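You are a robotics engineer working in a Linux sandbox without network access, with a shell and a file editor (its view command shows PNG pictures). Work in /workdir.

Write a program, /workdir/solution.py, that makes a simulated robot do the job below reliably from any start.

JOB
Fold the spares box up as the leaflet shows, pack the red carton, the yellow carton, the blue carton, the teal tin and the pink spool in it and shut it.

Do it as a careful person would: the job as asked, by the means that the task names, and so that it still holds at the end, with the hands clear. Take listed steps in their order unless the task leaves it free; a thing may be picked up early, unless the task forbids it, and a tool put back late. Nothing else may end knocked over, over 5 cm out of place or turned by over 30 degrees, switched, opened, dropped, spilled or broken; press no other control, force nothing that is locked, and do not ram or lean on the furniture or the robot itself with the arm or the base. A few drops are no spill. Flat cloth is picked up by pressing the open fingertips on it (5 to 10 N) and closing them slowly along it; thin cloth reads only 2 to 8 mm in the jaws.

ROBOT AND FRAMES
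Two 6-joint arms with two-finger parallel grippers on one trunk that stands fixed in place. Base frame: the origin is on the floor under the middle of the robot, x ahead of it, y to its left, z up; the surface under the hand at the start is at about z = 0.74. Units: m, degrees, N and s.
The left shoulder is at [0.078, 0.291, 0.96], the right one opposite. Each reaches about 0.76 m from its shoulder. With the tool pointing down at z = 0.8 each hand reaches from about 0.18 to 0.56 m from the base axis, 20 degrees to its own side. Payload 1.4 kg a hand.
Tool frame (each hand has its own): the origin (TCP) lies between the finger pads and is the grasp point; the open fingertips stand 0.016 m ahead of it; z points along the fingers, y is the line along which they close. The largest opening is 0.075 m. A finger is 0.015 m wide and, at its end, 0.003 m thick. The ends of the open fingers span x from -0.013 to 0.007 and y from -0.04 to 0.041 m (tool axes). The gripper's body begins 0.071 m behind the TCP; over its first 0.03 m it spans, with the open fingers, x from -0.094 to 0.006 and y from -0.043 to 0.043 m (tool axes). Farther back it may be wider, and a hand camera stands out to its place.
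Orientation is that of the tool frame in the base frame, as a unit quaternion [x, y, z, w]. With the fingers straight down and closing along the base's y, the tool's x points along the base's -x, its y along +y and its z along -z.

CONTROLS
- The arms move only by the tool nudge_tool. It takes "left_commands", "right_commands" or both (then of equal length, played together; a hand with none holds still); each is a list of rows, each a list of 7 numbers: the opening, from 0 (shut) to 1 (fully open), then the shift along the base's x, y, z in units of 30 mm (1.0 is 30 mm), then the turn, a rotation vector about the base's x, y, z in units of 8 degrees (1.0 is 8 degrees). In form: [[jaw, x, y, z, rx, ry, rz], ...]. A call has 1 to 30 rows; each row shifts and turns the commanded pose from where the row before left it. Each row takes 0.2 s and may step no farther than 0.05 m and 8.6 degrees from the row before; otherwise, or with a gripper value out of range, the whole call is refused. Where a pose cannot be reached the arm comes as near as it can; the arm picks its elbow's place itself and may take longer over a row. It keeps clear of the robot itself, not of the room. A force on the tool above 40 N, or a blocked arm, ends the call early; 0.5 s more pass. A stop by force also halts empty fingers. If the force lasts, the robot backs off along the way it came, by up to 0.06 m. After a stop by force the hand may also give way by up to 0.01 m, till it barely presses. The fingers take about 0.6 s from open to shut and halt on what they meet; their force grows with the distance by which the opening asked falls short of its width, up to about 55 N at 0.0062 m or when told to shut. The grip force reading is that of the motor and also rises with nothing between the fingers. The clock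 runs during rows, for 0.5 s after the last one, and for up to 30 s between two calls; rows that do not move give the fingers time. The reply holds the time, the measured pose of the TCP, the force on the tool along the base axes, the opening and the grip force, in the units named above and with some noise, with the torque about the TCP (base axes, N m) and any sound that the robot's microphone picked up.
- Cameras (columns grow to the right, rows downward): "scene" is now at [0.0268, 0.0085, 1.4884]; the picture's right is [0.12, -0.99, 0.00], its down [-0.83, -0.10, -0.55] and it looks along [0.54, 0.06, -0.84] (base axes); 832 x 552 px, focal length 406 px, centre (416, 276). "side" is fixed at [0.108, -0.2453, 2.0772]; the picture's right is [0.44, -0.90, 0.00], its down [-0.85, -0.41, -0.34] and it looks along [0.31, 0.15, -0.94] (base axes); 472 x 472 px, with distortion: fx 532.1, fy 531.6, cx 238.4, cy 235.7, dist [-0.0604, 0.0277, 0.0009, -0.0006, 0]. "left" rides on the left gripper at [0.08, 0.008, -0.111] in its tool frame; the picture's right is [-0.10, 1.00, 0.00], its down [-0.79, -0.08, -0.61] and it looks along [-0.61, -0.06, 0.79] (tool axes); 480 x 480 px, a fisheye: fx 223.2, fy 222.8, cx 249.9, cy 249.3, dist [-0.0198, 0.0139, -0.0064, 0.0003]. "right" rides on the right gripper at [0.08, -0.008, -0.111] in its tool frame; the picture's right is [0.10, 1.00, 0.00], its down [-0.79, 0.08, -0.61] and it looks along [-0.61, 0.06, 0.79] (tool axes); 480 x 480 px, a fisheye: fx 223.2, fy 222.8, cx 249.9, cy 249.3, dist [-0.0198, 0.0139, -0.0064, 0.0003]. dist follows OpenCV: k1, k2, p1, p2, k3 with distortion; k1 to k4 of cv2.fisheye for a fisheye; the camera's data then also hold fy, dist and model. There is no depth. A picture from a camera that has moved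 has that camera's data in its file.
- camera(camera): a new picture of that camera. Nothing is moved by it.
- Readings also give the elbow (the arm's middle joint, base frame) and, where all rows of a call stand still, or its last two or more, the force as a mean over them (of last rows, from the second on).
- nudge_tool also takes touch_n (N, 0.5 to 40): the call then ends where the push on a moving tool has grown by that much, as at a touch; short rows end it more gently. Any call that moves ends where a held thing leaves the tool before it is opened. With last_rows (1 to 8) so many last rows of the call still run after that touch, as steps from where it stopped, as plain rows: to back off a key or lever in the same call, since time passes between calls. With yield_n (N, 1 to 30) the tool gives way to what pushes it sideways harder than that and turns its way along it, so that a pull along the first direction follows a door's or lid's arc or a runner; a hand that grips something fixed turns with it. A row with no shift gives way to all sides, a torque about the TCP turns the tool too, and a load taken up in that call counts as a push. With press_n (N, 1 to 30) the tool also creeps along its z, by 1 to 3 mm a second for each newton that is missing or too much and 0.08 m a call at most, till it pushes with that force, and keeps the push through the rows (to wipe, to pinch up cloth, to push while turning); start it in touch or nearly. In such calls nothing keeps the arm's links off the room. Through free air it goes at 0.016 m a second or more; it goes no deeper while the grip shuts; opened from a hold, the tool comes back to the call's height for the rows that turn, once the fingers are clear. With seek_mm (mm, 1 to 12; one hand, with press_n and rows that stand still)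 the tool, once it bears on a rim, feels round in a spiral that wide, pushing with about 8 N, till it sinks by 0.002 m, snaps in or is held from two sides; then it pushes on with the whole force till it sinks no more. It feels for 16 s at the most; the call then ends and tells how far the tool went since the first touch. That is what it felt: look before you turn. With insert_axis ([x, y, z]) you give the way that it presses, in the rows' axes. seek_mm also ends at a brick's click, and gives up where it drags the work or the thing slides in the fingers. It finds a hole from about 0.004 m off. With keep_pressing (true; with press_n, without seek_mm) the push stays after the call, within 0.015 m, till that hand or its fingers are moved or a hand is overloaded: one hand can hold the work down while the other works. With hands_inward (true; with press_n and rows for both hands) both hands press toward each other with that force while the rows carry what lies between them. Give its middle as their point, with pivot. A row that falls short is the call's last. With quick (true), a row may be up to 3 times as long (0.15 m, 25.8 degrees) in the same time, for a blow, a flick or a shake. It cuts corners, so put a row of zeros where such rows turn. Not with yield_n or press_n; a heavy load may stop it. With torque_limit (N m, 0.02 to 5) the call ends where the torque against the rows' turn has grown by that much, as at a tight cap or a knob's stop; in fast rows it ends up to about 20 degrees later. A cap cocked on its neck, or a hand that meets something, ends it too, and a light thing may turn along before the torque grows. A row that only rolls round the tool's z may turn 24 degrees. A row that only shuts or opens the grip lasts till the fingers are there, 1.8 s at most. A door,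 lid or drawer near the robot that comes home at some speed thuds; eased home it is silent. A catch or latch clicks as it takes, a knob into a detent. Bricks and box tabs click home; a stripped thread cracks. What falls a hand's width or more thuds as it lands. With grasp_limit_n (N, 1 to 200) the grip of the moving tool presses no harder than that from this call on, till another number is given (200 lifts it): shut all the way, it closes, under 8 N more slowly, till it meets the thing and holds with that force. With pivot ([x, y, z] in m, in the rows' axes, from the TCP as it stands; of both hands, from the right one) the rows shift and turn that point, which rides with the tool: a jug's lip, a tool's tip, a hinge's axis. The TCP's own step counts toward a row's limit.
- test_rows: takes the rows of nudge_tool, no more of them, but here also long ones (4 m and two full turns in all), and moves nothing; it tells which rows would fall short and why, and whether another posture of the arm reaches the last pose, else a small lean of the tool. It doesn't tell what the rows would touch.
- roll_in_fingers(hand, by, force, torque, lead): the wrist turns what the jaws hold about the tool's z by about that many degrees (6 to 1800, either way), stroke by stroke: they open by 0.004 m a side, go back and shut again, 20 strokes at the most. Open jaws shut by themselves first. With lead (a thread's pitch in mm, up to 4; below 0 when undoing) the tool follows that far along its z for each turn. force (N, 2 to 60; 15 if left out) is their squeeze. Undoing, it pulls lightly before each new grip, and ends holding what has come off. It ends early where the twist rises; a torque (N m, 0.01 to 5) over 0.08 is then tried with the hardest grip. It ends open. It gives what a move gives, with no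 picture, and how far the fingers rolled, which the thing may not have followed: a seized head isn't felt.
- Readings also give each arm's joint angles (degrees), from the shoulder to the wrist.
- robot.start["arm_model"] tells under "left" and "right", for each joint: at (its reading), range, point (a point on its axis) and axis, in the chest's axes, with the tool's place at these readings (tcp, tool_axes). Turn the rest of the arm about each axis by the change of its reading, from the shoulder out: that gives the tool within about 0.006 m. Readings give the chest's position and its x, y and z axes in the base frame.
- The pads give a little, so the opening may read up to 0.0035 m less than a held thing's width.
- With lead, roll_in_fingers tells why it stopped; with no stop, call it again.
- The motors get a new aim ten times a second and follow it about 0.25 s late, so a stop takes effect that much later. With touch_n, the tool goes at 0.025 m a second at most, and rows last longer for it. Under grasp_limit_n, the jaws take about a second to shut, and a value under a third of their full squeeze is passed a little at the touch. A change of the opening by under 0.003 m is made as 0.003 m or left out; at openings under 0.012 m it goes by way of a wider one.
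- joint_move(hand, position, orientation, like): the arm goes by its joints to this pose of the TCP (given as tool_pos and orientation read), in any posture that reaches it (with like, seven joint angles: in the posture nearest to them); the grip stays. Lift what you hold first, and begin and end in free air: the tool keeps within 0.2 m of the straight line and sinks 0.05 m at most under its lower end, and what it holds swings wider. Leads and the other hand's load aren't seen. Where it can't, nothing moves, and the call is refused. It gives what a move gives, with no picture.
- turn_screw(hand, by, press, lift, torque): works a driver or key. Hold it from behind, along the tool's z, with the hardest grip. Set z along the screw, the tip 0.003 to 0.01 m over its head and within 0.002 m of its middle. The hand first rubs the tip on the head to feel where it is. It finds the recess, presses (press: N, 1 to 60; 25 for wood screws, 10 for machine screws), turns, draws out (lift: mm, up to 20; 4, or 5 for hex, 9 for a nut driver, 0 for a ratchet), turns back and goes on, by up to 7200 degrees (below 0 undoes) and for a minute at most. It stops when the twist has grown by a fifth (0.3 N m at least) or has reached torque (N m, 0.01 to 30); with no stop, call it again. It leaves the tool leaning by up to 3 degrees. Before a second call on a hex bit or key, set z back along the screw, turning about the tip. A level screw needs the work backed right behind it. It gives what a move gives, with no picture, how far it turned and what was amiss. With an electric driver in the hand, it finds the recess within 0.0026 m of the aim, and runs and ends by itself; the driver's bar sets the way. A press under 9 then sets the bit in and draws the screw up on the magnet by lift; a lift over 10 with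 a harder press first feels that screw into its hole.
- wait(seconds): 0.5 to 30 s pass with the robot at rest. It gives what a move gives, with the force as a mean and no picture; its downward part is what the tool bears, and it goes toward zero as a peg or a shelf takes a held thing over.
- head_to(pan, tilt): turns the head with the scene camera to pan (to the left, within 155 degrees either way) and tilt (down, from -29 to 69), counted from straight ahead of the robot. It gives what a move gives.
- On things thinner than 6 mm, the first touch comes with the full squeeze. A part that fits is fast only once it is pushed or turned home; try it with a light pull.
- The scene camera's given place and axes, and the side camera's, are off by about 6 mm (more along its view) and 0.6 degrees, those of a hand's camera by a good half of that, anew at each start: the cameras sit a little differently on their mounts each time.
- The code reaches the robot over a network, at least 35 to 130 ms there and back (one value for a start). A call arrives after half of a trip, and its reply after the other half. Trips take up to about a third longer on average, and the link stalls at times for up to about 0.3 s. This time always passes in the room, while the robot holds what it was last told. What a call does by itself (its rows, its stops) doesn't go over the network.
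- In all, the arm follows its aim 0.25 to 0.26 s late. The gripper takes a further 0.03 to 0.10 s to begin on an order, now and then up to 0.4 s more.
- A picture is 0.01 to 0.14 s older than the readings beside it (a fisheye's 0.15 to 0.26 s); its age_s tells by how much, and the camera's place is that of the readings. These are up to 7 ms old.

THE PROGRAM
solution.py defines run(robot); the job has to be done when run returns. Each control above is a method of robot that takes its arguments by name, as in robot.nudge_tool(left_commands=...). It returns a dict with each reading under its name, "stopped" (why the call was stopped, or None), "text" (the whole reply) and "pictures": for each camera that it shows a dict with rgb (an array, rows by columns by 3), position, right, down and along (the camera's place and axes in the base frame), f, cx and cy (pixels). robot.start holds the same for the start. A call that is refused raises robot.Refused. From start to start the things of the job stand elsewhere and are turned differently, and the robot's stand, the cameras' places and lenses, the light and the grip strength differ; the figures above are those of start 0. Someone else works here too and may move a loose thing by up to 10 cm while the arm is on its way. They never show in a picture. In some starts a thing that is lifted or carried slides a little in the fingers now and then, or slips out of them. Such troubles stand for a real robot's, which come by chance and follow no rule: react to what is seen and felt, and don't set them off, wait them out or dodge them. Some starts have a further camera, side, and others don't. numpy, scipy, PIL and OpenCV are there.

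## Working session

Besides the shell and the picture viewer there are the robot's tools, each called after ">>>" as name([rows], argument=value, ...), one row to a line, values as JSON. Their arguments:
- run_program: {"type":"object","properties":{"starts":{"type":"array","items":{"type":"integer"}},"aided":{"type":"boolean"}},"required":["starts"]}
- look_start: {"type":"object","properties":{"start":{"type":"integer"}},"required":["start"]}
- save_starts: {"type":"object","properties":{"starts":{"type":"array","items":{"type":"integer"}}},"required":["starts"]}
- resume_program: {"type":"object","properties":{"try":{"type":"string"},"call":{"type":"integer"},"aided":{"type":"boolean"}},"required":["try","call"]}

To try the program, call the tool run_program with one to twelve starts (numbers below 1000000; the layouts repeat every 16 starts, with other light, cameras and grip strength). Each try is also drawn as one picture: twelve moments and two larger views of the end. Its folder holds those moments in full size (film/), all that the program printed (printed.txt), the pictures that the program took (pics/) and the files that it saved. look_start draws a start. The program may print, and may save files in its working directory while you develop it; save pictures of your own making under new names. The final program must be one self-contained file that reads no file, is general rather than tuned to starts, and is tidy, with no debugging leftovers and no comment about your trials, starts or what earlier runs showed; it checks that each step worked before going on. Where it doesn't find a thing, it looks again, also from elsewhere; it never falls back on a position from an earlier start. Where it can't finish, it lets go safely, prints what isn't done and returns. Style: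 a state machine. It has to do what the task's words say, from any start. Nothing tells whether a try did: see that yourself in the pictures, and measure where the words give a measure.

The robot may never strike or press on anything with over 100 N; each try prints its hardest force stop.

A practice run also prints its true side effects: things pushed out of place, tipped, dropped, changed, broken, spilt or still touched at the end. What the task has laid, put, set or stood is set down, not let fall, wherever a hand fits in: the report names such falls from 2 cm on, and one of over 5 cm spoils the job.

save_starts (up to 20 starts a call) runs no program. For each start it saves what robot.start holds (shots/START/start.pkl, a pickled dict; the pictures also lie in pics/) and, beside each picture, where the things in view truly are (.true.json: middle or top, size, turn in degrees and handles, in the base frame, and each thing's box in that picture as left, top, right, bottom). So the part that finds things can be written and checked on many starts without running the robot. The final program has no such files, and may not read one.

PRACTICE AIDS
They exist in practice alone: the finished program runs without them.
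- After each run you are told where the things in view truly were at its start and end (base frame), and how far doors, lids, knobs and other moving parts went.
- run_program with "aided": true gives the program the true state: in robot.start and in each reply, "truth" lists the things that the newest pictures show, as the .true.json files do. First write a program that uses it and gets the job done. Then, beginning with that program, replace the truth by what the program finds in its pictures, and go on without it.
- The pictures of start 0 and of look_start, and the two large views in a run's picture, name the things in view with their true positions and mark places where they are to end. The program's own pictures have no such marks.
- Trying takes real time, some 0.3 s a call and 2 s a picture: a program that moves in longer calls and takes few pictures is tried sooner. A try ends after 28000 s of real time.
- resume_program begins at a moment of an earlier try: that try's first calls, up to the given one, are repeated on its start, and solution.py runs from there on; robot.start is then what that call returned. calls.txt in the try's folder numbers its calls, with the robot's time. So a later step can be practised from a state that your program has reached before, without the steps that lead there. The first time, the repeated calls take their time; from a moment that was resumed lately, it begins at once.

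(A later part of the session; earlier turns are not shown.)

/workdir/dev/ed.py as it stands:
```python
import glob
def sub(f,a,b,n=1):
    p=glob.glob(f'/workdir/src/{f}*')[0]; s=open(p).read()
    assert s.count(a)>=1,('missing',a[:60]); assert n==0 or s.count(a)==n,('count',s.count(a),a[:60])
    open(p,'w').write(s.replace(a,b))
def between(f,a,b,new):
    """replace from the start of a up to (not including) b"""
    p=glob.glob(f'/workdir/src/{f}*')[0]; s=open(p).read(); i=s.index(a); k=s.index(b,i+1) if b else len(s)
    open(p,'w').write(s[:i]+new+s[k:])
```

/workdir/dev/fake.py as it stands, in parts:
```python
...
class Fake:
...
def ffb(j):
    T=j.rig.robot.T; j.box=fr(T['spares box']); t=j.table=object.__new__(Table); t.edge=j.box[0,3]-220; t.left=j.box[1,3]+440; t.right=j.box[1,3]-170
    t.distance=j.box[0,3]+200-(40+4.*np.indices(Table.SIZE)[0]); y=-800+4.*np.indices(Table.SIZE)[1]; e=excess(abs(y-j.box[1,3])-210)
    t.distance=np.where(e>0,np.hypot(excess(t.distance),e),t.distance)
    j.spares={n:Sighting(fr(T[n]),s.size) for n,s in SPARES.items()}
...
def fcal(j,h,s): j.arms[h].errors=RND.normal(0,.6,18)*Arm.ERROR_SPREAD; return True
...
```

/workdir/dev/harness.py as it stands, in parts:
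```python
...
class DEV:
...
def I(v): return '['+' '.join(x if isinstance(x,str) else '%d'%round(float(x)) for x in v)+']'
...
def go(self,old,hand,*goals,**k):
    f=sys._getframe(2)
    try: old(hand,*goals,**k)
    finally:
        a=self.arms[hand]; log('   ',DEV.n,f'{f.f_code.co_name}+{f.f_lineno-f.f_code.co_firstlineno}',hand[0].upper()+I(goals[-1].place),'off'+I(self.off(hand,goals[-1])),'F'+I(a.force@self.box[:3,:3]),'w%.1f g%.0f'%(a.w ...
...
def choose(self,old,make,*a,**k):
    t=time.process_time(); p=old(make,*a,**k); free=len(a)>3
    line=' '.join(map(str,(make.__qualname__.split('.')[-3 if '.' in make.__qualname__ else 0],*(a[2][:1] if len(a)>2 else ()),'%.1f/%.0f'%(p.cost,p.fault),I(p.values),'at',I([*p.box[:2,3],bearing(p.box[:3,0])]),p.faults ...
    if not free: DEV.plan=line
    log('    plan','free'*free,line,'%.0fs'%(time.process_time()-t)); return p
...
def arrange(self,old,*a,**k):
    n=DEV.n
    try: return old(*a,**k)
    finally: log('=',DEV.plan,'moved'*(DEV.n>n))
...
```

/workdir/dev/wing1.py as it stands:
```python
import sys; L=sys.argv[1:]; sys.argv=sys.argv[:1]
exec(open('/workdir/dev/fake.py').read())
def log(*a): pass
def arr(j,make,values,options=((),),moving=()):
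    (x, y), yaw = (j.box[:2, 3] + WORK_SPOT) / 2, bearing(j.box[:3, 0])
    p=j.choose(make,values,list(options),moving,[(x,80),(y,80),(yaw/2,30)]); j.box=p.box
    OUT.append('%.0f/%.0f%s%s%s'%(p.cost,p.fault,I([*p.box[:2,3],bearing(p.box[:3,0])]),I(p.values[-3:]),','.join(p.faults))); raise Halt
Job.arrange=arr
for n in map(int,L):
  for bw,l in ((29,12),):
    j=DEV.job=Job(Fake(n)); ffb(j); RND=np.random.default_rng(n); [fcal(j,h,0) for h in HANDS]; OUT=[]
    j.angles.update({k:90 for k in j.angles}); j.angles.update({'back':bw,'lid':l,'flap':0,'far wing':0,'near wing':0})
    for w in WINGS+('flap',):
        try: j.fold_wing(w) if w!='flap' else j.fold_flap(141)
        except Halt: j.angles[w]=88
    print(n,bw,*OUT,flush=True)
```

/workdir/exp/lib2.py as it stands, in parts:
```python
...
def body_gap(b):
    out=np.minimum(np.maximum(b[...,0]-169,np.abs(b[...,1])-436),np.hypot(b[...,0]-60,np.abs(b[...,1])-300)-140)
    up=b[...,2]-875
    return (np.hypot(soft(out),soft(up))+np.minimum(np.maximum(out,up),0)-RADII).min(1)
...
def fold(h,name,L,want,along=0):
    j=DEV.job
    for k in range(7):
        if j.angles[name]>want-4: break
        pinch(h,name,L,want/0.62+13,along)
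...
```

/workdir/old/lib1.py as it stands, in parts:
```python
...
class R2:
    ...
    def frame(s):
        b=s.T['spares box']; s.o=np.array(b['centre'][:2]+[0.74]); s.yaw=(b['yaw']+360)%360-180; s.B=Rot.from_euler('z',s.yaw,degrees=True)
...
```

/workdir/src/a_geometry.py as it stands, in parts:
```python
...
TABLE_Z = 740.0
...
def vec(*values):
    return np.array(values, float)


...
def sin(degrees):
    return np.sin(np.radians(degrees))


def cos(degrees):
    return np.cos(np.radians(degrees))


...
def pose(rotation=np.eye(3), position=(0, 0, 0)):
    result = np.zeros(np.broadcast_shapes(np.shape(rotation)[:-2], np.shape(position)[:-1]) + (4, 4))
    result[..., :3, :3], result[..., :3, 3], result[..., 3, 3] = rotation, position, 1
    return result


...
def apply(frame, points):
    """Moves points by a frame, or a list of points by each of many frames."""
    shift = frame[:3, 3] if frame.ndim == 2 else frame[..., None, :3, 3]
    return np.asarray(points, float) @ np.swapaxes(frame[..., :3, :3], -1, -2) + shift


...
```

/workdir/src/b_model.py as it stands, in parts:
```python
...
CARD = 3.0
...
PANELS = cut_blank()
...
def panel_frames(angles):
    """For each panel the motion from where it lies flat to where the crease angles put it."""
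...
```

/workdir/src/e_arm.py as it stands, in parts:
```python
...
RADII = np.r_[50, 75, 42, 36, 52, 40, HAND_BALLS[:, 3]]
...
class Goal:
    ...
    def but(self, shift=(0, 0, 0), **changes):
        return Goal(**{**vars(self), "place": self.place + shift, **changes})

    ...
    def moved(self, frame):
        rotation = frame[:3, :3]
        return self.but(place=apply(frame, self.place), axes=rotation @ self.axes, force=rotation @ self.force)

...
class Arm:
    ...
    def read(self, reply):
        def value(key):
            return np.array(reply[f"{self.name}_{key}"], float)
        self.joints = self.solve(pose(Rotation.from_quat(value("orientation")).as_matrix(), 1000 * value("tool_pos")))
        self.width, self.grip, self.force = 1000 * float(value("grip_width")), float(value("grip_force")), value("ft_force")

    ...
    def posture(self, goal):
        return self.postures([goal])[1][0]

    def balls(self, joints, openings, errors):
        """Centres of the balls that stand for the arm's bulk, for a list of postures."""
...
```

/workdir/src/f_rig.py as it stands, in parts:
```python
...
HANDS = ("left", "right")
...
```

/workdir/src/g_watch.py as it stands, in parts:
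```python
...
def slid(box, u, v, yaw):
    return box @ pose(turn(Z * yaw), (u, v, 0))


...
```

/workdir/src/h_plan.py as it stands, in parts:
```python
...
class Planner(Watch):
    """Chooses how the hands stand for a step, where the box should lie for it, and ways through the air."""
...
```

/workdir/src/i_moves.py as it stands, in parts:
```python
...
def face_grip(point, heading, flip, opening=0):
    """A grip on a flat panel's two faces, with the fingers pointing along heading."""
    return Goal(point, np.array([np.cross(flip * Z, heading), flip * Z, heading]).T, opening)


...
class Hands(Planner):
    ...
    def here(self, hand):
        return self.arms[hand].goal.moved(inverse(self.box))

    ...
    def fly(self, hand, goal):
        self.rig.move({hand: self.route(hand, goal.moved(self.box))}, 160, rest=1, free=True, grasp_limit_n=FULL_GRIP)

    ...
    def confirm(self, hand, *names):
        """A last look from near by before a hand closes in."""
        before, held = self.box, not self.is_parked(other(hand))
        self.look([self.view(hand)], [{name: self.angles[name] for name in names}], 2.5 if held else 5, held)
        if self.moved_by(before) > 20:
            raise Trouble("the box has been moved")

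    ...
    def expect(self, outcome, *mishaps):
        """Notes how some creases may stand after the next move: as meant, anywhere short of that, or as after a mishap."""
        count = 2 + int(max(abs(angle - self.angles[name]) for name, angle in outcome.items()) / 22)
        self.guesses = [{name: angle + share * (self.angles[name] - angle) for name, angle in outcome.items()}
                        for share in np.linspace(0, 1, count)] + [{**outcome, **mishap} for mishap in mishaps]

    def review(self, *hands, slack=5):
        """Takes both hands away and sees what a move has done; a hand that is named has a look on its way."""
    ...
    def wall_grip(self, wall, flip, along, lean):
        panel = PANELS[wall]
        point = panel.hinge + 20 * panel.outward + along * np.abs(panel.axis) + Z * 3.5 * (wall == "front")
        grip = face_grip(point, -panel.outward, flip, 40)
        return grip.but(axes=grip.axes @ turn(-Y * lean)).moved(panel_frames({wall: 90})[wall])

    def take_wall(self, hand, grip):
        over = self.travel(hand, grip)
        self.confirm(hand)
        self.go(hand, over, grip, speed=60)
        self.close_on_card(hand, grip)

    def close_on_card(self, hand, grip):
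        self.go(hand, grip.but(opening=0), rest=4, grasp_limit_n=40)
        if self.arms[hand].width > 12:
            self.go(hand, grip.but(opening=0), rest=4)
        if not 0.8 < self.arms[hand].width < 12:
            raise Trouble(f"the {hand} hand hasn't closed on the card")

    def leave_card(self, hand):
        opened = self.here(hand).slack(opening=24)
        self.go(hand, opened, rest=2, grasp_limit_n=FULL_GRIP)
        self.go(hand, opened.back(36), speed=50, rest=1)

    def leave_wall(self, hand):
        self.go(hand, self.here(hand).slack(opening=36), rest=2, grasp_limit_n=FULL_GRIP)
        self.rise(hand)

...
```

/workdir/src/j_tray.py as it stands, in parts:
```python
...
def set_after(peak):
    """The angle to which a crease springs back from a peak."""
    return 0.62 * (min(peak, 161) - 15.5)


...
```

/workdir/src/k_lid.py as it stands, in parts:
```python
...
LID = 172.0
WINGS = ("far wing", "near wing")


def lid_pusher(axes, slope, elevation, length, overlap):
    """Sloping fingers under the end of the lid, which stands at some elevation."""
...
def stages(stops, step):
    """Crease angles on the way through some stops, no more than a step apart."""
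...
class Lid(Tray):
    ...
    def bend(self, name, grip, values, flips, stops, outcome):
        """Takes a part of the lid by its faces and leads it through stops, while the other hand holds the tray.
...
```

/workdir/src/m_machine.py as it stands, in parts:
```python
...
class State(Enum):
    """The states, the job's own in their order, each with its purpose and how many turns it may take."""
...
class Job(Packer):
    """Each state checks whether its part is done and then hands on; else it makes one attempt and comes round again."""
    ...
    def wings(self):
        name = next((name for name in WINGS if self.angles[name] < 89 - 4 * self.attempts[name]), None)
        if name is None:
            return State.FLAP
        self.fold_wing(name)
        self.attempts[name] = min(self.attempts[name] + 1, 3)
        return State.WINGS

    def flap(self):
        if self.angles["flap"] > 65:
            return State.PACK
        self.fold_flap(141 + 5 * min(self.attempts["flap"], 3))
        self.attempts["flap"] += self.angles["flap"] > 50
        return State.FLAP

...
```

View /tmp/a.png

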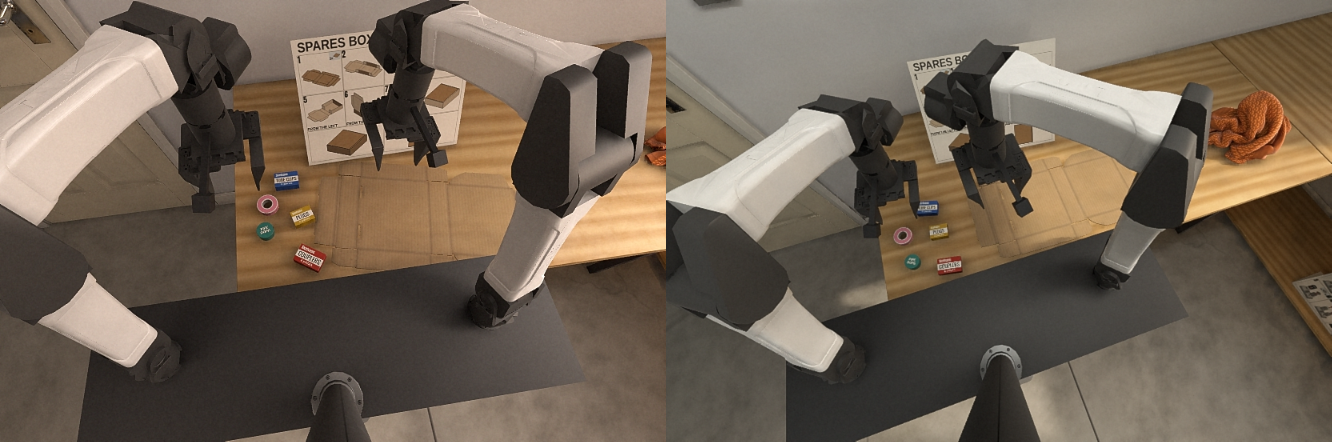

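```bash
cd /workdir && cat > /tmp/e1.py <<'E'
exec(open('/workdir/dev/ed.py').read())
between('k_','    def bend(self','    def shut_lid','''    def bend(self, name, manner, kinds, values):
        """Takes a part of the lid by its faces and folds it over, while the other hand holds the tray.

        manner(kind, skew) gives the grip on the flat blank and the stops on the way to the peak and back. The
        values are the skew, and by how much the lid is lifted as the stroke begins and at its peak.
        """
        def stroke(kind, skew, first, last, step=14):
            def at(angles):
                lift = np.interp(angles[name], (self.angles[name], stops[-2][name]), (first, last))
                return grip.moved(panel_frames({**angles, "back": min(85, angles["back"] + lift)})[name])
            grip, stops = manner(kind, skew)
            way = stages([self.angles, *stops[:-1]], step)
            entry = at(self.angles).but(place=apply(panel_frames(self.angles)[name], grip.place), opening=44)
            return entry, list(map(at, way)), list(map(at, stages([way[-1], stops[-1]], step)[1:])), way[-1][name]

        def make(wall, flip, kind, along, lean, *values):
            entry, there, back, peak = stroke(kind, *values, 45)
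            return {"left": [self.wall_grip(wall, flip, along, lean)], "toll": 3 * (peak < 130),
                    "right": [entry, entry.back(38), *there, *back, back[-1].back(36).but(opening=24)]}
        wall, flip, kind, along, lean, *values = self.arrange(
            make, [(20, 25), (8, 20), *values], product(("near side", "front"), (1, -1), kinds), ["back"])
        self.take_wall("left", self.wall_grip(wall, flip, along, lean))
        self.go("left", self.here("left").but(force=-3 * Z))
        self.fly("right", stroke(kind, *values)[0].back(38))
        self.confirm("right", "back", "lid")
        entry, there, back, peak = stroke(kind, *values)
        self.go("right", entry.back(38), entry, there[0].but(opening=20), speed=70)
        self.expect({name: set_after(peak - 10), "back": self.angles["back"], "lid": self.angles["lid"]}, {name: 0})
        self.close_on_card("right", there[0])
        self.go("right", *there, speed=80, rest=2)
        self.go("right", *back, speed=80)
        self.leave_card("right")
        self.leave_wall("left")
        self.review("right")

    def fold_wing(self, name):
        """Only a skewed grip takes a wing all the way; a straight one, which needs less room, may begin the fold."""
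        def manner(whole, skew):
            out, peak = PANELS[name].outward, 168 if whole else 125
            grip = face_grip(vec(0, -270, CARD / 2) + out * 126, Y * cos(25 * whole + skew) - out * sin(25 * whole + skew), out[0])
            return grip, [{name: peak}, {name: set_after(peak - 10) + 10}]
        self.bend(name, manner, {True, self.angles[name] > 35}, [(0, 5), (3, 10), (15, 18)])

    def fold_flap(self, peak):
        def manner(flip, skew):
            return (face_grip((0, -334, CARD / 2), Y * cos(skew) + X * sin(skew), flip),
                    [dict(zip(("back", "lid", "flap"), stop)) for stop in ((16, 15, 100), (10, 12, peak), (20, 15, 86))])
        self.bend("flap", manner, (1, -1), [(15, 25), (0, 7), (0, 5)])

''')
between('m_','    def wings(self)','    def flap(self)','''    def wings(self):
        name = next((name for name in WINGS if self.angles[name] < 87 - 4 * self.attempts[name]), None)
        if name is None:
            return State.FLAP
        self.fold_wing(name)
        self.attempts[name] = min(self.attempts[name] + (self.angles[name] > 72), 3)
        return State.WINGS

''')
E
python3 /tmp/e1.py; python3 - <<'E'
p='/workdir/dev/wing1.py'; s=open(p).read()
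s=s.replace("j.box=p.box\n","j.box=p.box; j.whole=p.values[2]\n").replace('''        try: j.fold_wing(w) if w!='flap' else j.fold_flap(141)
        except Halt: j.angles[w]=88''','''      while j.angles[w]<80:
        try: j.fold_wing(w) if w!='flap' else j.fold_flap(141)
        except Halt: j.angles[w]=88 if j.whole else 62; OUT[-1]=w[:2]+'*'*(not j.whole)+':'+OUT[-1]''')
open(p,'w').write(s)
E
(python3 dev/wing1.py 7 13 10 > /tmp/w1.txt 2>&1 & python3 dev/wing1.py 14 3 15 > /tmp/w2.txt 2>&1; wait); cat /tmp/w1.txt /tmp/w2.txt
```

```text
7 29 fa*:397/26[414 -131 -10][-10 9 44]rjoints,rnod fa:403/21[415 -114 -44][-2 4 17]rjoints ne*:676/20[438 -262 -85][-11 11 11]lover,ljoints,rbody,a1 ne:80/10[434 -130 -82][0 0 21]rbody fl:109/12[383 -112 2][26 1 0]
13 29 fa:2/0[487 -126 -47][-2 3 16] ne*:7/0[504 -63 -39][-3 19 16] ne:0/0[457 -111 -19][0 3 15] fl:0/0[397 -124 -4][19 0 2]
10 29 fa:4/1[445 16 -29][-4 3 22] ne*:86/10[474 -111 -83][-7 17 9]rbody,a0 ne:1/0[432 -121 -16][-2 9 13] fl:1/0[434 -91 14][33 0 -1]
14 29 fa*:6/0[412 -123 -17][-1 5 26] fa:72/10[419 -80 -26][5 -1 50] ne:162/9[299 -141 13][-2 33 51]lthings,rjoints,rnod,rbody,a1 fl:0/0[371 -123 4][25 0 2]
3 29 fa:2/0[451 -53 -36][-3 4 20] ne*:47/5[451 -56 -36][-7 33 32]rbody ne:0/0[431 -108 -18][0 3 15] fl:1/0[444 -106 -7][31 0 2]
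15 29 fa*:5/0[446 -159 -28][0 4 23] fa:1/0[452 -117 -41][3 7 25] ne*:41/7[495 -137 -80][-4 15 11]rbody,a0 ne:1/1[465 -121 -40][1 8 16] fl:1/0[454 -102 -20][24 0 2]
```

```bash
cd /workdir && cat > /tmp/t2.py <<'E'
import sys; sys.argv=sys.argv[:1]
exec(open('/workdir/dev/fake.py').read())
def log(*a): pass
j=DEV.job=Job(Fake(14)); ffb(j); A=j.arms['right']
def show(name,box,skew,flip,states,u=126,v=-270):
    B=slid(pose(position=Z*TABLE_Z),*box); out=PANELS[name].outward
    g=face_grip(vec(0,v,1.5)+out*u,Y*cos(skew)-out*sin(skew),flip,20); o=[]
    for i,(w,lift) in enumerate(states):
        G=g.moved(panel_frames({'back':29+lift,'lid':12,name:w})[name])
        if i==0: G=G.but(place=apply(panel_frames({'back':29,'lid':12,name:w})[name],g.place),opening=44)
        q=A.posture(G.moved(B)); b=A.balls(q[None],[G.opening],A.errors)[0]; d=body_gap(b)-RADII; k=d.argmin()
        o.append('w%d q%s gap%d#%d%s'%(w,I(q[2:]),d[k],k,I(b[k])))
    print(name[:4],box,skew,flip,*o,sep=' ')
for box in ((420,-100,-25),(400,-130,0),(400,-130,20)):
    show('near wing',box,0,-1,[(0,15),(60,15),(125,15)])
    show('near wing',box,0,1,[(0,0),(60,10),(125,15)],131,-277)
for box in ((400,-130,-20),(390,-130,-5),(400,-60,-20),(400,-200,-20)):
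    show('far wing',box,0,1,[(0,0),(60,10),(125,25)])
    show('far wing',box,25,1,[(62,0),(120,15),(168,25)])
E
python3 /tmp/t2.py
```

```text
near (420, -100, -25) 0 -1 w0 q[166 61 -34 180] gap-26#31[173 -280 858] w60 q[149 46 -26 -76] gap51#29[225 -227 916] w125 q[138 44 -31 -27] gap69#11[173 -326 966]
near (420, -100, -25) 0 1 w0 q[152 48 -47 -22] gap-24#24[181 -312 864] w60 q[152 49 -39 58] gap13#16[192 -339 902] w125 q[152 51 -34 136] gap33#17[209 -331 920]
near (400, -130, 0) 0 -1 w0 q[131 64 -24 131] gap16#17[192 -438 895] w60 q[127 71 -32 -145] gap77#31[266 -313 926] w125 q[111 68 -33 -74] gap111#33[311 -307 905]
near (400, -130, 0) 0 1 w0 q[106 76 -36 -51] gap50#11[185 -466 940] w60 q[114 70 -31 19] gap78#32[277 -331 897] w125 q[118 69 -29 89] gap82#16[244 -392 945]
near (400, -130, 20) 0 -1 w0 q[97 78 -19 121] gap120#22[292 -434 925] w60 q[101 83 -25 -165] gap137#17[287 -362 992] w125 q[82 86 -28 -93] gap176#33[377 -326 905]
near (400, -130, 20) 0 1 w0 q[60 102 -30 -60] gap137#11[313 -519 940] w60 q[76 90 -26 7] gap156#32[353 -361 897] w125 q[85 85 -24 75] gap171#16[343 -430 945]
far  (400, -130, -20) 0 1 w0 q[74 70 -48 -18] gap147#11[326 -455 936] w60 q[88 62 -39 -60] gap175#11[352 -464 944] w125 q[105 57 -23 -109] gap185#15[364 -299 988]
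far  (400, -130, -20) 25 1 w62 q[72 78 -27 -67] gap202#11[377 -487 956] w120 q[117 43 -7 -96] gap164#15[354 -295 966] w168 q[142 22 -8 -142] gap92#17[291 -299 930]
far  (390, -130, -5) 0 1 w0 q[4 116 -45 -28] gap138#0[316 -416 999] w60 q[60 81 -38 -73] gap225#0[266 -355 1141] w125 q[91 67 -24 -124] gap206#17[380 -272 1000]
far  (390, -130, -5) 25 1 w62 q[35 99 -24 -78] gap187#0[308 -353 1084] w120 q[107 47 -11 -111] gap185#17[374 -267 970] w168 q[132 25 -17 -160] gap126#17[328 -322 930]
far  (400, -60, -20) 0 1 w0 q[91 53 -49 -6] gap131#11[326 -385 936] w60 q[97 51 -38 -47] gap159#11[352 -394 944] w125 q[106 52 -21 -96] gap189#13[375 -263 975]
far  (400, -60, -20) 25 1 w62 q[81 70 -28 -57] gap193#11[377 -417 956] w120 q[115 42 -3 -83] gap168#13[358 -263 963] w168 q[140 20 0 -127] gap101#17[291 -229 930]
far  (400, -200, -20) 0 1 w0 q[47 89 -45 -28] gap147#11[326 -525 936] w60 q[74 74 -38 -71] gap175#11[352 -534 944] w125 q[99 63 -24 -122] gap185#17[353 -334 1000]
far  (400, -200, -20) 25 1 w62 q[58 88 -25 -76] gap202#11[377 -557 956] w120 q[114 45 -10 -109] gap163#17[349 -328 970] w168 q[138 25 -16 -158] gap100#17[291 -369 930]
```

```bash
cd /workdir && python3 - <<'E'
s=open('/tmp/t2.py').read(); s=s[:s.index('for box in')]
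s=s.replace("' gap%d#%d%s'","").replace("'w%d q%s gap%d#%d%s'%(w,I(q[2:]),d[k],k,I(b[k]))","'w%d/%d q%s g%d z%d'%(w,lift,I(q[2:]),d[k],(b[:,2]-RADII)[:-10].min()-740)")
exec(s)
for box in ((400,-130,-35),(400,-130,-20),(390,-130,-5),(390,-200,-20),(390,-260,-30)):
    show('far wing',box,25,1,[(75,-10),(120,-10),(168,0),(168,-15),(168,-28)])
E
```

```text
far  (400, -130, -35) 25 1 w75/-10 q[111 54 -35 -69] g101 z171 w120/-10 q[148 22 -34 -100] g63 z140 w168/0 q[171 -1 -36 -140] g-1 z114 w168/-15 q[173 -25 -59 -157] g-21 z64 w168/-28 q[161 -19 -73 -178] g-54 z10
far  (400, -130, -20) 25 1 w75/-10 q[86 69 -34 -81] g189 z171 w120/-10 q[128 32 -37 -117] g118 z140 w168/0 q[151 6 -44 -160] g62 z114 w168/-15 q[146 4 -61 -173] g30 z64 w168/-28 q[135 16 -73 169] g23 z10
far  (390, -130, -5) 25 1 w75/-10 q[57 87 -33 -93] g217 z171 w120/-10 q[107 47 -39 -131] g165 z140 w168/0 q[129 24 -48 -178] g123 z114 w168/-15 q[119 34 -61 168] g111 z64 w168/-28 q[104 53 -70 150] g106 z10
far  (390, -200, -20) 25 1 w75/-10 q[75 79 -33 -93] g179 z171 w120/-10 q[117 44 -39 -132] g128 z140 w168/0 q[138 24 -48 180] g73 z114 w168/-15 q[127 34 -61 163] g47 z64 w168/-28 q[112 54 -68 143] g49 z10
far  (390, -260, -30) 25 1 w75/-10 q[78 79 -32 -94] g165 z171 w120/-10 q[119 46 -39 -134] g90 z140 w168/0 q[138 27 -48 176] g35 z114 w168/-15 q[127 38 -60 158] g39 z64 w168/-28 q[112 57 -66 139] g45 z8
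```

```bash
cd /workdir && cat > /tmp/e1.py <<'E'
exec(open('/workdir/dev/ed.py').read())
between('k_','    def fold_wing','    def fold_flap','''    def fold_wing(self, name):
        """Only a skewed grip takes a wing all the way; a straighter one, which needs less room, may begin the fold."""
        def manner(kind, turned):
            out, (peak, flip, skew, u, v) = PANELS[name].outward, WING_GRIPS[kind]
            grip = face_grip(vec(0, v, CARD / 2) + out * u, Y * cos(skew + turned) - out * sin(skew + turned), flip * out[0])
            return grip, [{name: peak}, {name: set_after(peak - 10) + 10}]
        self.bend(name, manner, range(2 if self.angles[name] > 35 else 4), [(0, 5), (3, 10), (15, 18)])

''')
sub('k_','''WINGS = ("far wing", "near wing")
''','''WINGS = ("far wing", "near wing")
# grips on a wing: the peak that it allows, which way round the hand is, its skew, and its place on the flat blank
WING_GRIPS = ((168, 1, 25, 126, -270), (168, -1, 43, 127, -272), (129, 1, 0, 126, -270), (125, -1, 10, 134, -277))
''')
E
python3 /tmp/e1.py; sed -i "s/j.whole=p.values\[2\]/j.whole=p.values[2]<2; j.kind=p.values[2]/; s/'\*'\*(not j.whole)/str(j.kind)/" dev/wing1.py
(python3 dev/wing1.py 7 13 10 > /tmp/w1.txt 2>&1 & python3 dev/wing1.py 14 3 15 > /tmp/w2.txt 2>&1; wait); cat /tmp/w1.txt /tmp/w2.txt
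```

```text
7 29 fa2:405/26[415 -114 -8][-10 10 45]rjoints,rnod fa1:299/17[415 -137 -24][-17 8 20]ljoints,rjoints,rnod ne3:5/0[378 -164 0][-1 12 17] ne0:42/4[405 -122 -13][-5 20 21]ljoints,lthings,rbody fl1:0/0[398 -127 -12][17 -1 0]
13 29 fa0:2/0[487 -126 -47][-2 3 16] ne3:5/0[436 -153 -19][0 6 11] ne0:0/0[439 -122 -17][-2 1 8] fl1:0/0[431 -142 -6][30 0 0]
10 29 fa0:4/1[445 16 -29][-4 3 22] ne3:5/0[414 -82 -9][0 6 11] ne0:0/0[424 -90 -12][-2 1 10] fl1:1/0[435 -95 -9][26 0 2]
14 29 fa2:6/1[413 -120 -17][0 4 30] fa1:48/6[417 -96 -21][-11 1 27]rjoints,rnod ne3:4/0[414 -128 -11][0 3 15] ne0:0/0[412 -128 -15][0 3 15] fl1:0/0[407 -142 -10][17 -1 0]
3 29 fa0:2/0[451 -53 -36][-3 4 20] ne3:5/0[418 -116 -13][0 6 11] ne0:0/0[430 -103 -14][-2 1 8] fl1:1/0[442 -96 -11][28 0 2]
15 29 fa2:5/0[449 -158 -28][0 4 26] fa0:1/0[449 -117 -41][3 7 24] ne3:5/0[432 -141 -15][-3 4 14] ne0:1/0[470 -119 -26][1 5 18] fl1:1/0[461 -113 -12][29 0 2]
```

```bash
cd /workdir && cat > /tmp/t3.py <<'E'
import sys; sys.argv=sys.argv[:1]
exec(open('/workdir/dev/fake.py').read())
def log(*a): pass
_bf=Planner.box_faults
def bf(j,*a): DEV.bf=_bf(j,*a); return DEV.bf
Planner.box_faults=bf
def arr(j,make,values,options=((),),moving=()):
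    options=list(options)
    for k in sorted({o[2] for o in options}):
        p=j.choose(make,values,[o for o in options if o[2]==k],moving)
        print('   k',k,'%.0f/%.0f'%(p.cost,p.fault),I(p.values),p.faults,end=';')
    print(I(DEV.bf)); raise Halt
Job.arrange=arr
n=7
j=DEV.job=Job(Fake(n)); ffb(j); RND=np.random.default_rng(n); [fcal(j,h,0) for h in HANDS]
print(j.arms['right'].errors,[I(s.frame[:2,3]) for s in j.spares.values()])
j.angles.update({k:90 for k in j.angles}); j.angles.update({'back':29,'lid':12,'flap':0,'far wing':0,'near wing':0})
for w in (0,62):
  for box in ((394,-130,-20),(394,-150,-20)):
    j.angles['far wing']=w; j.box=slid(pose(position=Z*TABLE_Z),*box); print(w,box)
    try: j.fold_wing('far wing')
    except Halt: pass
E
python3 /tmp/t3.py
```

```text
[-2.3 -1.5 -2.2 -0.4 -2.3  0.5  0.  -0.  -0.6 -1.  -0.1  0.3 -0.9 -0.3 -0.6 -7.3  9.5 -5.8] ['[244 22]', '[354 28]', '[465 59]', '[328 123]', '[402 114]']
0 (394, -130, -20)
   k 0 594/22 [front -1 0 15 8 -20 20 56] {'rjoints': 22, 'rnod': 9, 'a0': 2};   k 1 4116/41 [near side 1 1 19 8 -28 -4 26] {'rover': 27, 'rjoints': 30, 'rnod': 41};   k 2 117/15 [near side 1 2 20 8 -2 6 34] {};   k 3 1085/22 [near side 1 3 22 10 -16 -24 20] {'rover': 19, 'rjoints': 22, 'rnod': 21, 'rtable': 7};[0 0 0 15]
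0 (394, -150, -20)
   k 0 756/25 [near side 1 0 22 33 -21 25 56] {'rjoints': 25, 'rnod': 11, 'a0': 2};   k 1 4579/42 [near side 1 1 19 8 -29 -2 24] {'rover': 28, 'rjoints': 31, 'rnod': 42};   k 2 115/15 [near side 1 2 20 8 -3 9 39] {};   k 3 1154/22 [near side 1 3 15 8 -18 -24 26] {'rover': 19, 'rjoints': 22, 'rnod': 22, 'rtable': 4};[0 0 0 15]
62 (394, -130, -20)
   k 0 343/20 [near side 1 0 49 35 -12 21 58] {'rjoints': 20, 'rnod': 4};   k 1 247/15 [near side 1 1 20 5 -17 10 16] {'rjoints': 7, 'rnod': 11};[0 0 0 15]
62 (394, -150, -20)
   k 0 436/23 [near side 1 0 54 28 -13 20 56] {'rjoints': 23, 'rnod': 7};   k 1 308/15 [near side 1 1 16 8 -18 13 9] {'rjoints': 8, 'rnod': 13};[0 0 0 15]
```

```bash
cd /workdir && cat src/l_pack.py && sed -n 1,62p src/d_spares.py
```

```text
# ---------------------------------------------------------------- packing

CARRY_HEIGHT, GENTLE_GRIP = 72.0, 10


class Packer(Lid):
    """Puts the spares into the tray with the left hand."""

    def __init__(self, robot):
        super().__init__(robot)
        self.picked_at = None

    def is_inside(self, name):
        seen = self.spares[name]
        u, v, z = apply(inverse(self.box) @ seen.frame, SPARES[name].corners(seen.size)).T
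        return np.abs(u).max() < 93 and -84 < v.min() and v.max() < 75 and z.max() < 45

    def search_spare(self, name):
        """Looks for a spare with the hand's camera from several places."""
        for u, v in ((0, 60), (0, 250), (120, 180), (-120, 180)):
            def make(yaw, lean, *place):
                return {"left": [Goal(place, stance(yaw, lean), OPEN)]}
            goal, = make(*self.choose(make, [(-45, 40), (20, 15), (u, 30), (v, 30), (130, 10)]).values)["left"]
            self.travel("left", goal)
            seen = find_spare(name, *self.view("left"), apply(self.box, (u, v, 0)), 220)
            if seen:
                self.spares[name] = seen
                break
        self.park("left")
        if name not in self.spares:
            raise Trouble(f"the {name} is nowhere to be seen")

    def spare_goals(self, name, quarter, lean, play, swing, put_swing):
        """Where the hand takes a spare, where it passes with it, and where it sets it down; and the width held."""
        seen, spare = self.spares[name], SPARES[name]
        local = inverse(self.box) @ seen.frame
        reach = bearing(local[:3, 3] - apply(inverse(self.box), self.arms["left"].base))
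        lengthwise = quarter % 180 > 0
        width, put_yaw = seen.size[1 - lengthwise], 90 * lengthwise - 90 + put_swing * spare.round
        yaw = reach + (swing if spare.round else wrap(bearing(local[:3, 0]) + quarter - reach))
        on_floor = within(PANELS["floor"].corners, local[:2, 3])
        pick = Goal(local[:3, 3] + Z * (4 + CARD * on_floor), stance(yaw, lean), min(width + play, OPEN))
        put = Goal(spare.slot + (0, -3 * lengthwise, 3.5), stance(put_yaw, lean), width + 8)
        between = Goal((pick.place + put.place) / 2, stance((yaw + put_yaw) / 2, lean), width)
        return [pick, *(goal.but(Z * (CARRY_HEIGHT - goal.place[2])) for goal in (pick, between, put)), put], width

    def pack_spare(self, name):
        def make(quarter, *values):
            return {"left": self.spare_goals(name, quarter, *values)[0], "toll": 3 * (quarter % 180 > 0)}
        quarters = [(0,)] if SPARES[name].round else [(0,), (90,), (180,), (270,)]
        values = self.arrange(make, [(15, 14), (20, 5), (0, 50), (20, 40)], quarters, [name])
        (pick, *_), _ = self.spare_goals(name, *values)
        self.travel("left", pick)
        self.confirm("left")
        self.go("left", pick.but(Z * (self.spares[name].size[2] + 14)), speed=70, rest=2)
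        self.close_look(name)
        (pick, *way, put), width = self.spare_goals(name, *values)
        pick = pick.but(self.settle("left", pick.but(Z * (self.spares[name].size[2] + 4))))
        self.go("left", pick, speed=50, rest=1)
        self.go("left", pick.but(opening=0), rest=4, grasp_limit_n=GENTLE_GRIP)
        self.check_hold(name, width)
        self.picked_at, self.rig.carrying = pick.moved(self.box), True
        self.go("left", *(goal.but(opening=0) for goal in way), speed=90)
        shift = self.settle("left", way[-1].but(opening=0))
        self.check_hold(name, width)
        self.go("left", put.but(shift, opening=0), speed=50, rest=1)
        self.check_hold(name, width)
        self.rig.carrying = False
        self.go("left", put.but(shift), rest=2)
        self.go("left", way[-1].but(shift), speed=80)
        self.packed.append(name)
        self.review("left")

    def close_look(self, name):
        before = self.spares[name]
        seen = find_spare(name, *self.view("left"), before.frame[:3, 3], 110)
        if seen is None:
            raise Trouble(f"the {name} is no longer there")
        motion = inverse(before.frame) @ seen.frame
        yaw = wrap(bearing(motion[:3, 0]), 180) * (not SPARES[name].round)
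        if np.linalg.norm(motion[:3, 3]) > 15 or abs(yaw) > 15:
            raise Trouble(f"the {name} has been moved")
        self.spares[name] = Sighting(slid(before.frame, *motion[:2, 3], yaw), before.size)

    def check_hold(self, name, width):
        if abs(self.arms["left"].width + 1.5 - width) > 6:
            raise Trouble(f"the {name} isn't in the hand")

    def put_back(self):
        """Sets a spare that is still in the hand down where it was taken."""
        self.rig.carrying = False
        if self.arms["left"].width > 12:
            here, pick = self.here("left"), self.picked_at.moved(inverse(self.box))
            way = [goal.but(Z * (CARRY_HEIGHT - goal.place[2])) for goal in (here, pick)] + [pick]
            self.go("left", *(goal.but(opening=0) for goal in way), speed=60, rest=1)
            self.go("left", pick, rest=2)


# ---------------------------------------------------------------- the spares and the table

class Spare:
    """A thing to be packed: its size, its hue as against the wood's, and its slot on the box's floor."""

    def __init__(self, size, hue, slot):
        self.size, self.hue, self.slot = vec(*size), vec(*hue), vec(*slot, CARD)
        self.round = size[0] == size[1]

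    def corners(self, size):
        """Corners in its own frame, whose origin is the middle of its foot and whose x runs along it."""
        around = np.arange(0, 360, 15) if self.round else np.arange(45, 360, 90)
        ring = np.c_[cos(around), sin(around)] / cos(around[0]) * size[:2] / 2
        return np.array([(*point, z) for point in ring for z in (0, size[2])])


SPARES = {
    "red carton": Spare((66, 44, 22), (0.2, 0.75), (0, 33)),
    "yellow carton": Spare((52, 40, 22), (0.62, 0.02), (-59, 33)),
    "blue carton": Spare((62, 42, 22), (-1.2, -0.6), (60, 33)),
    "teal tin": Spare((42, 42, 22), (-0.69, -0.82), (-42, -42)),
    "pink spool": Spare((54, 54, 16), (-0.38, 0.2), (36, -42)),
}
GREY = vec(-0.45, -0.22)


class Sighting:
    """Where a spare lies, its size as it lies, and how well it matched the picture (0 to 1)."""

    def __init__(self, frame, size, match=1.0):
        self.frame, self.size, self.match = frame, size, match


def wood_hue(tones):
    warm = tones[:, 1] + tones[:, 2]
    return np.median(tones[warm > np.percentile(warm, 88) - 0.25], axis=0)[1:]


def find_spare(name, picture, camera, around, radius):
    """Matches a spare's outline and label to the largest patch of its colour near a place; None if nothing matches."""
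    spare, eye = SPARES[name], camera[:3, 3]
    length, width, height = spare.size
    level = TABLE_Z + height
    tones, known = top_view(picture, camera, level, np.asarray(around)[:2] - radius, [radius] * 2, 2)
    if known.mean() < 0.2:
        return None
    hues = wood_hue(tones[known]) + [spare.hue, 0 * GREY, GREY, *(other.hue for other in SPARES.values())]

    def kinds(view):
        return np.linalg.norm(view[..., None, 1:] - hues, axis=-1).argmin(-1)
    density = ndimage.gaussian_filter(1.0 * known * (kinds(tones) == 0), 9, mode="constant")
    centre = np.asarray(around)[:2] - radius + 2 * np.array(np.unravel_index(density.argmax(), density.shape))
    kind = kinds(top_view(picture, camera, level, centre - 100, (201, 201), 1)[0])
    body, label = (np.float32(np.take(worth, kind, mode="clip")) for worth in ((1, -0.4, 0, 0), (0.3, -0.3, 0.8, 0.4)))

    def stencil(size, yaw, corners):
        rays = apply(pose(turn(Z * yaw), (*centre, TABLE_Z)), spare.corners(size)[corners]) - eye
        outline = (eye + rays * (level - eye[2]) / np.minimum(rays[:, 2:], -1))[:, :2] - centre + 75
        return cv2.fillConvexPoly(np.zeros((151, 151), np.float32), cv2.convexHull(np.int32(16 * outline[:, ::-1])), 1, shift=4)
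    found = []
    for size in [spare.size] + [vec(length, height, width), vec(width, height, length)] * (not spare.round):
        for yaw in [0] if spare.round else range(0, 180, 3):
```

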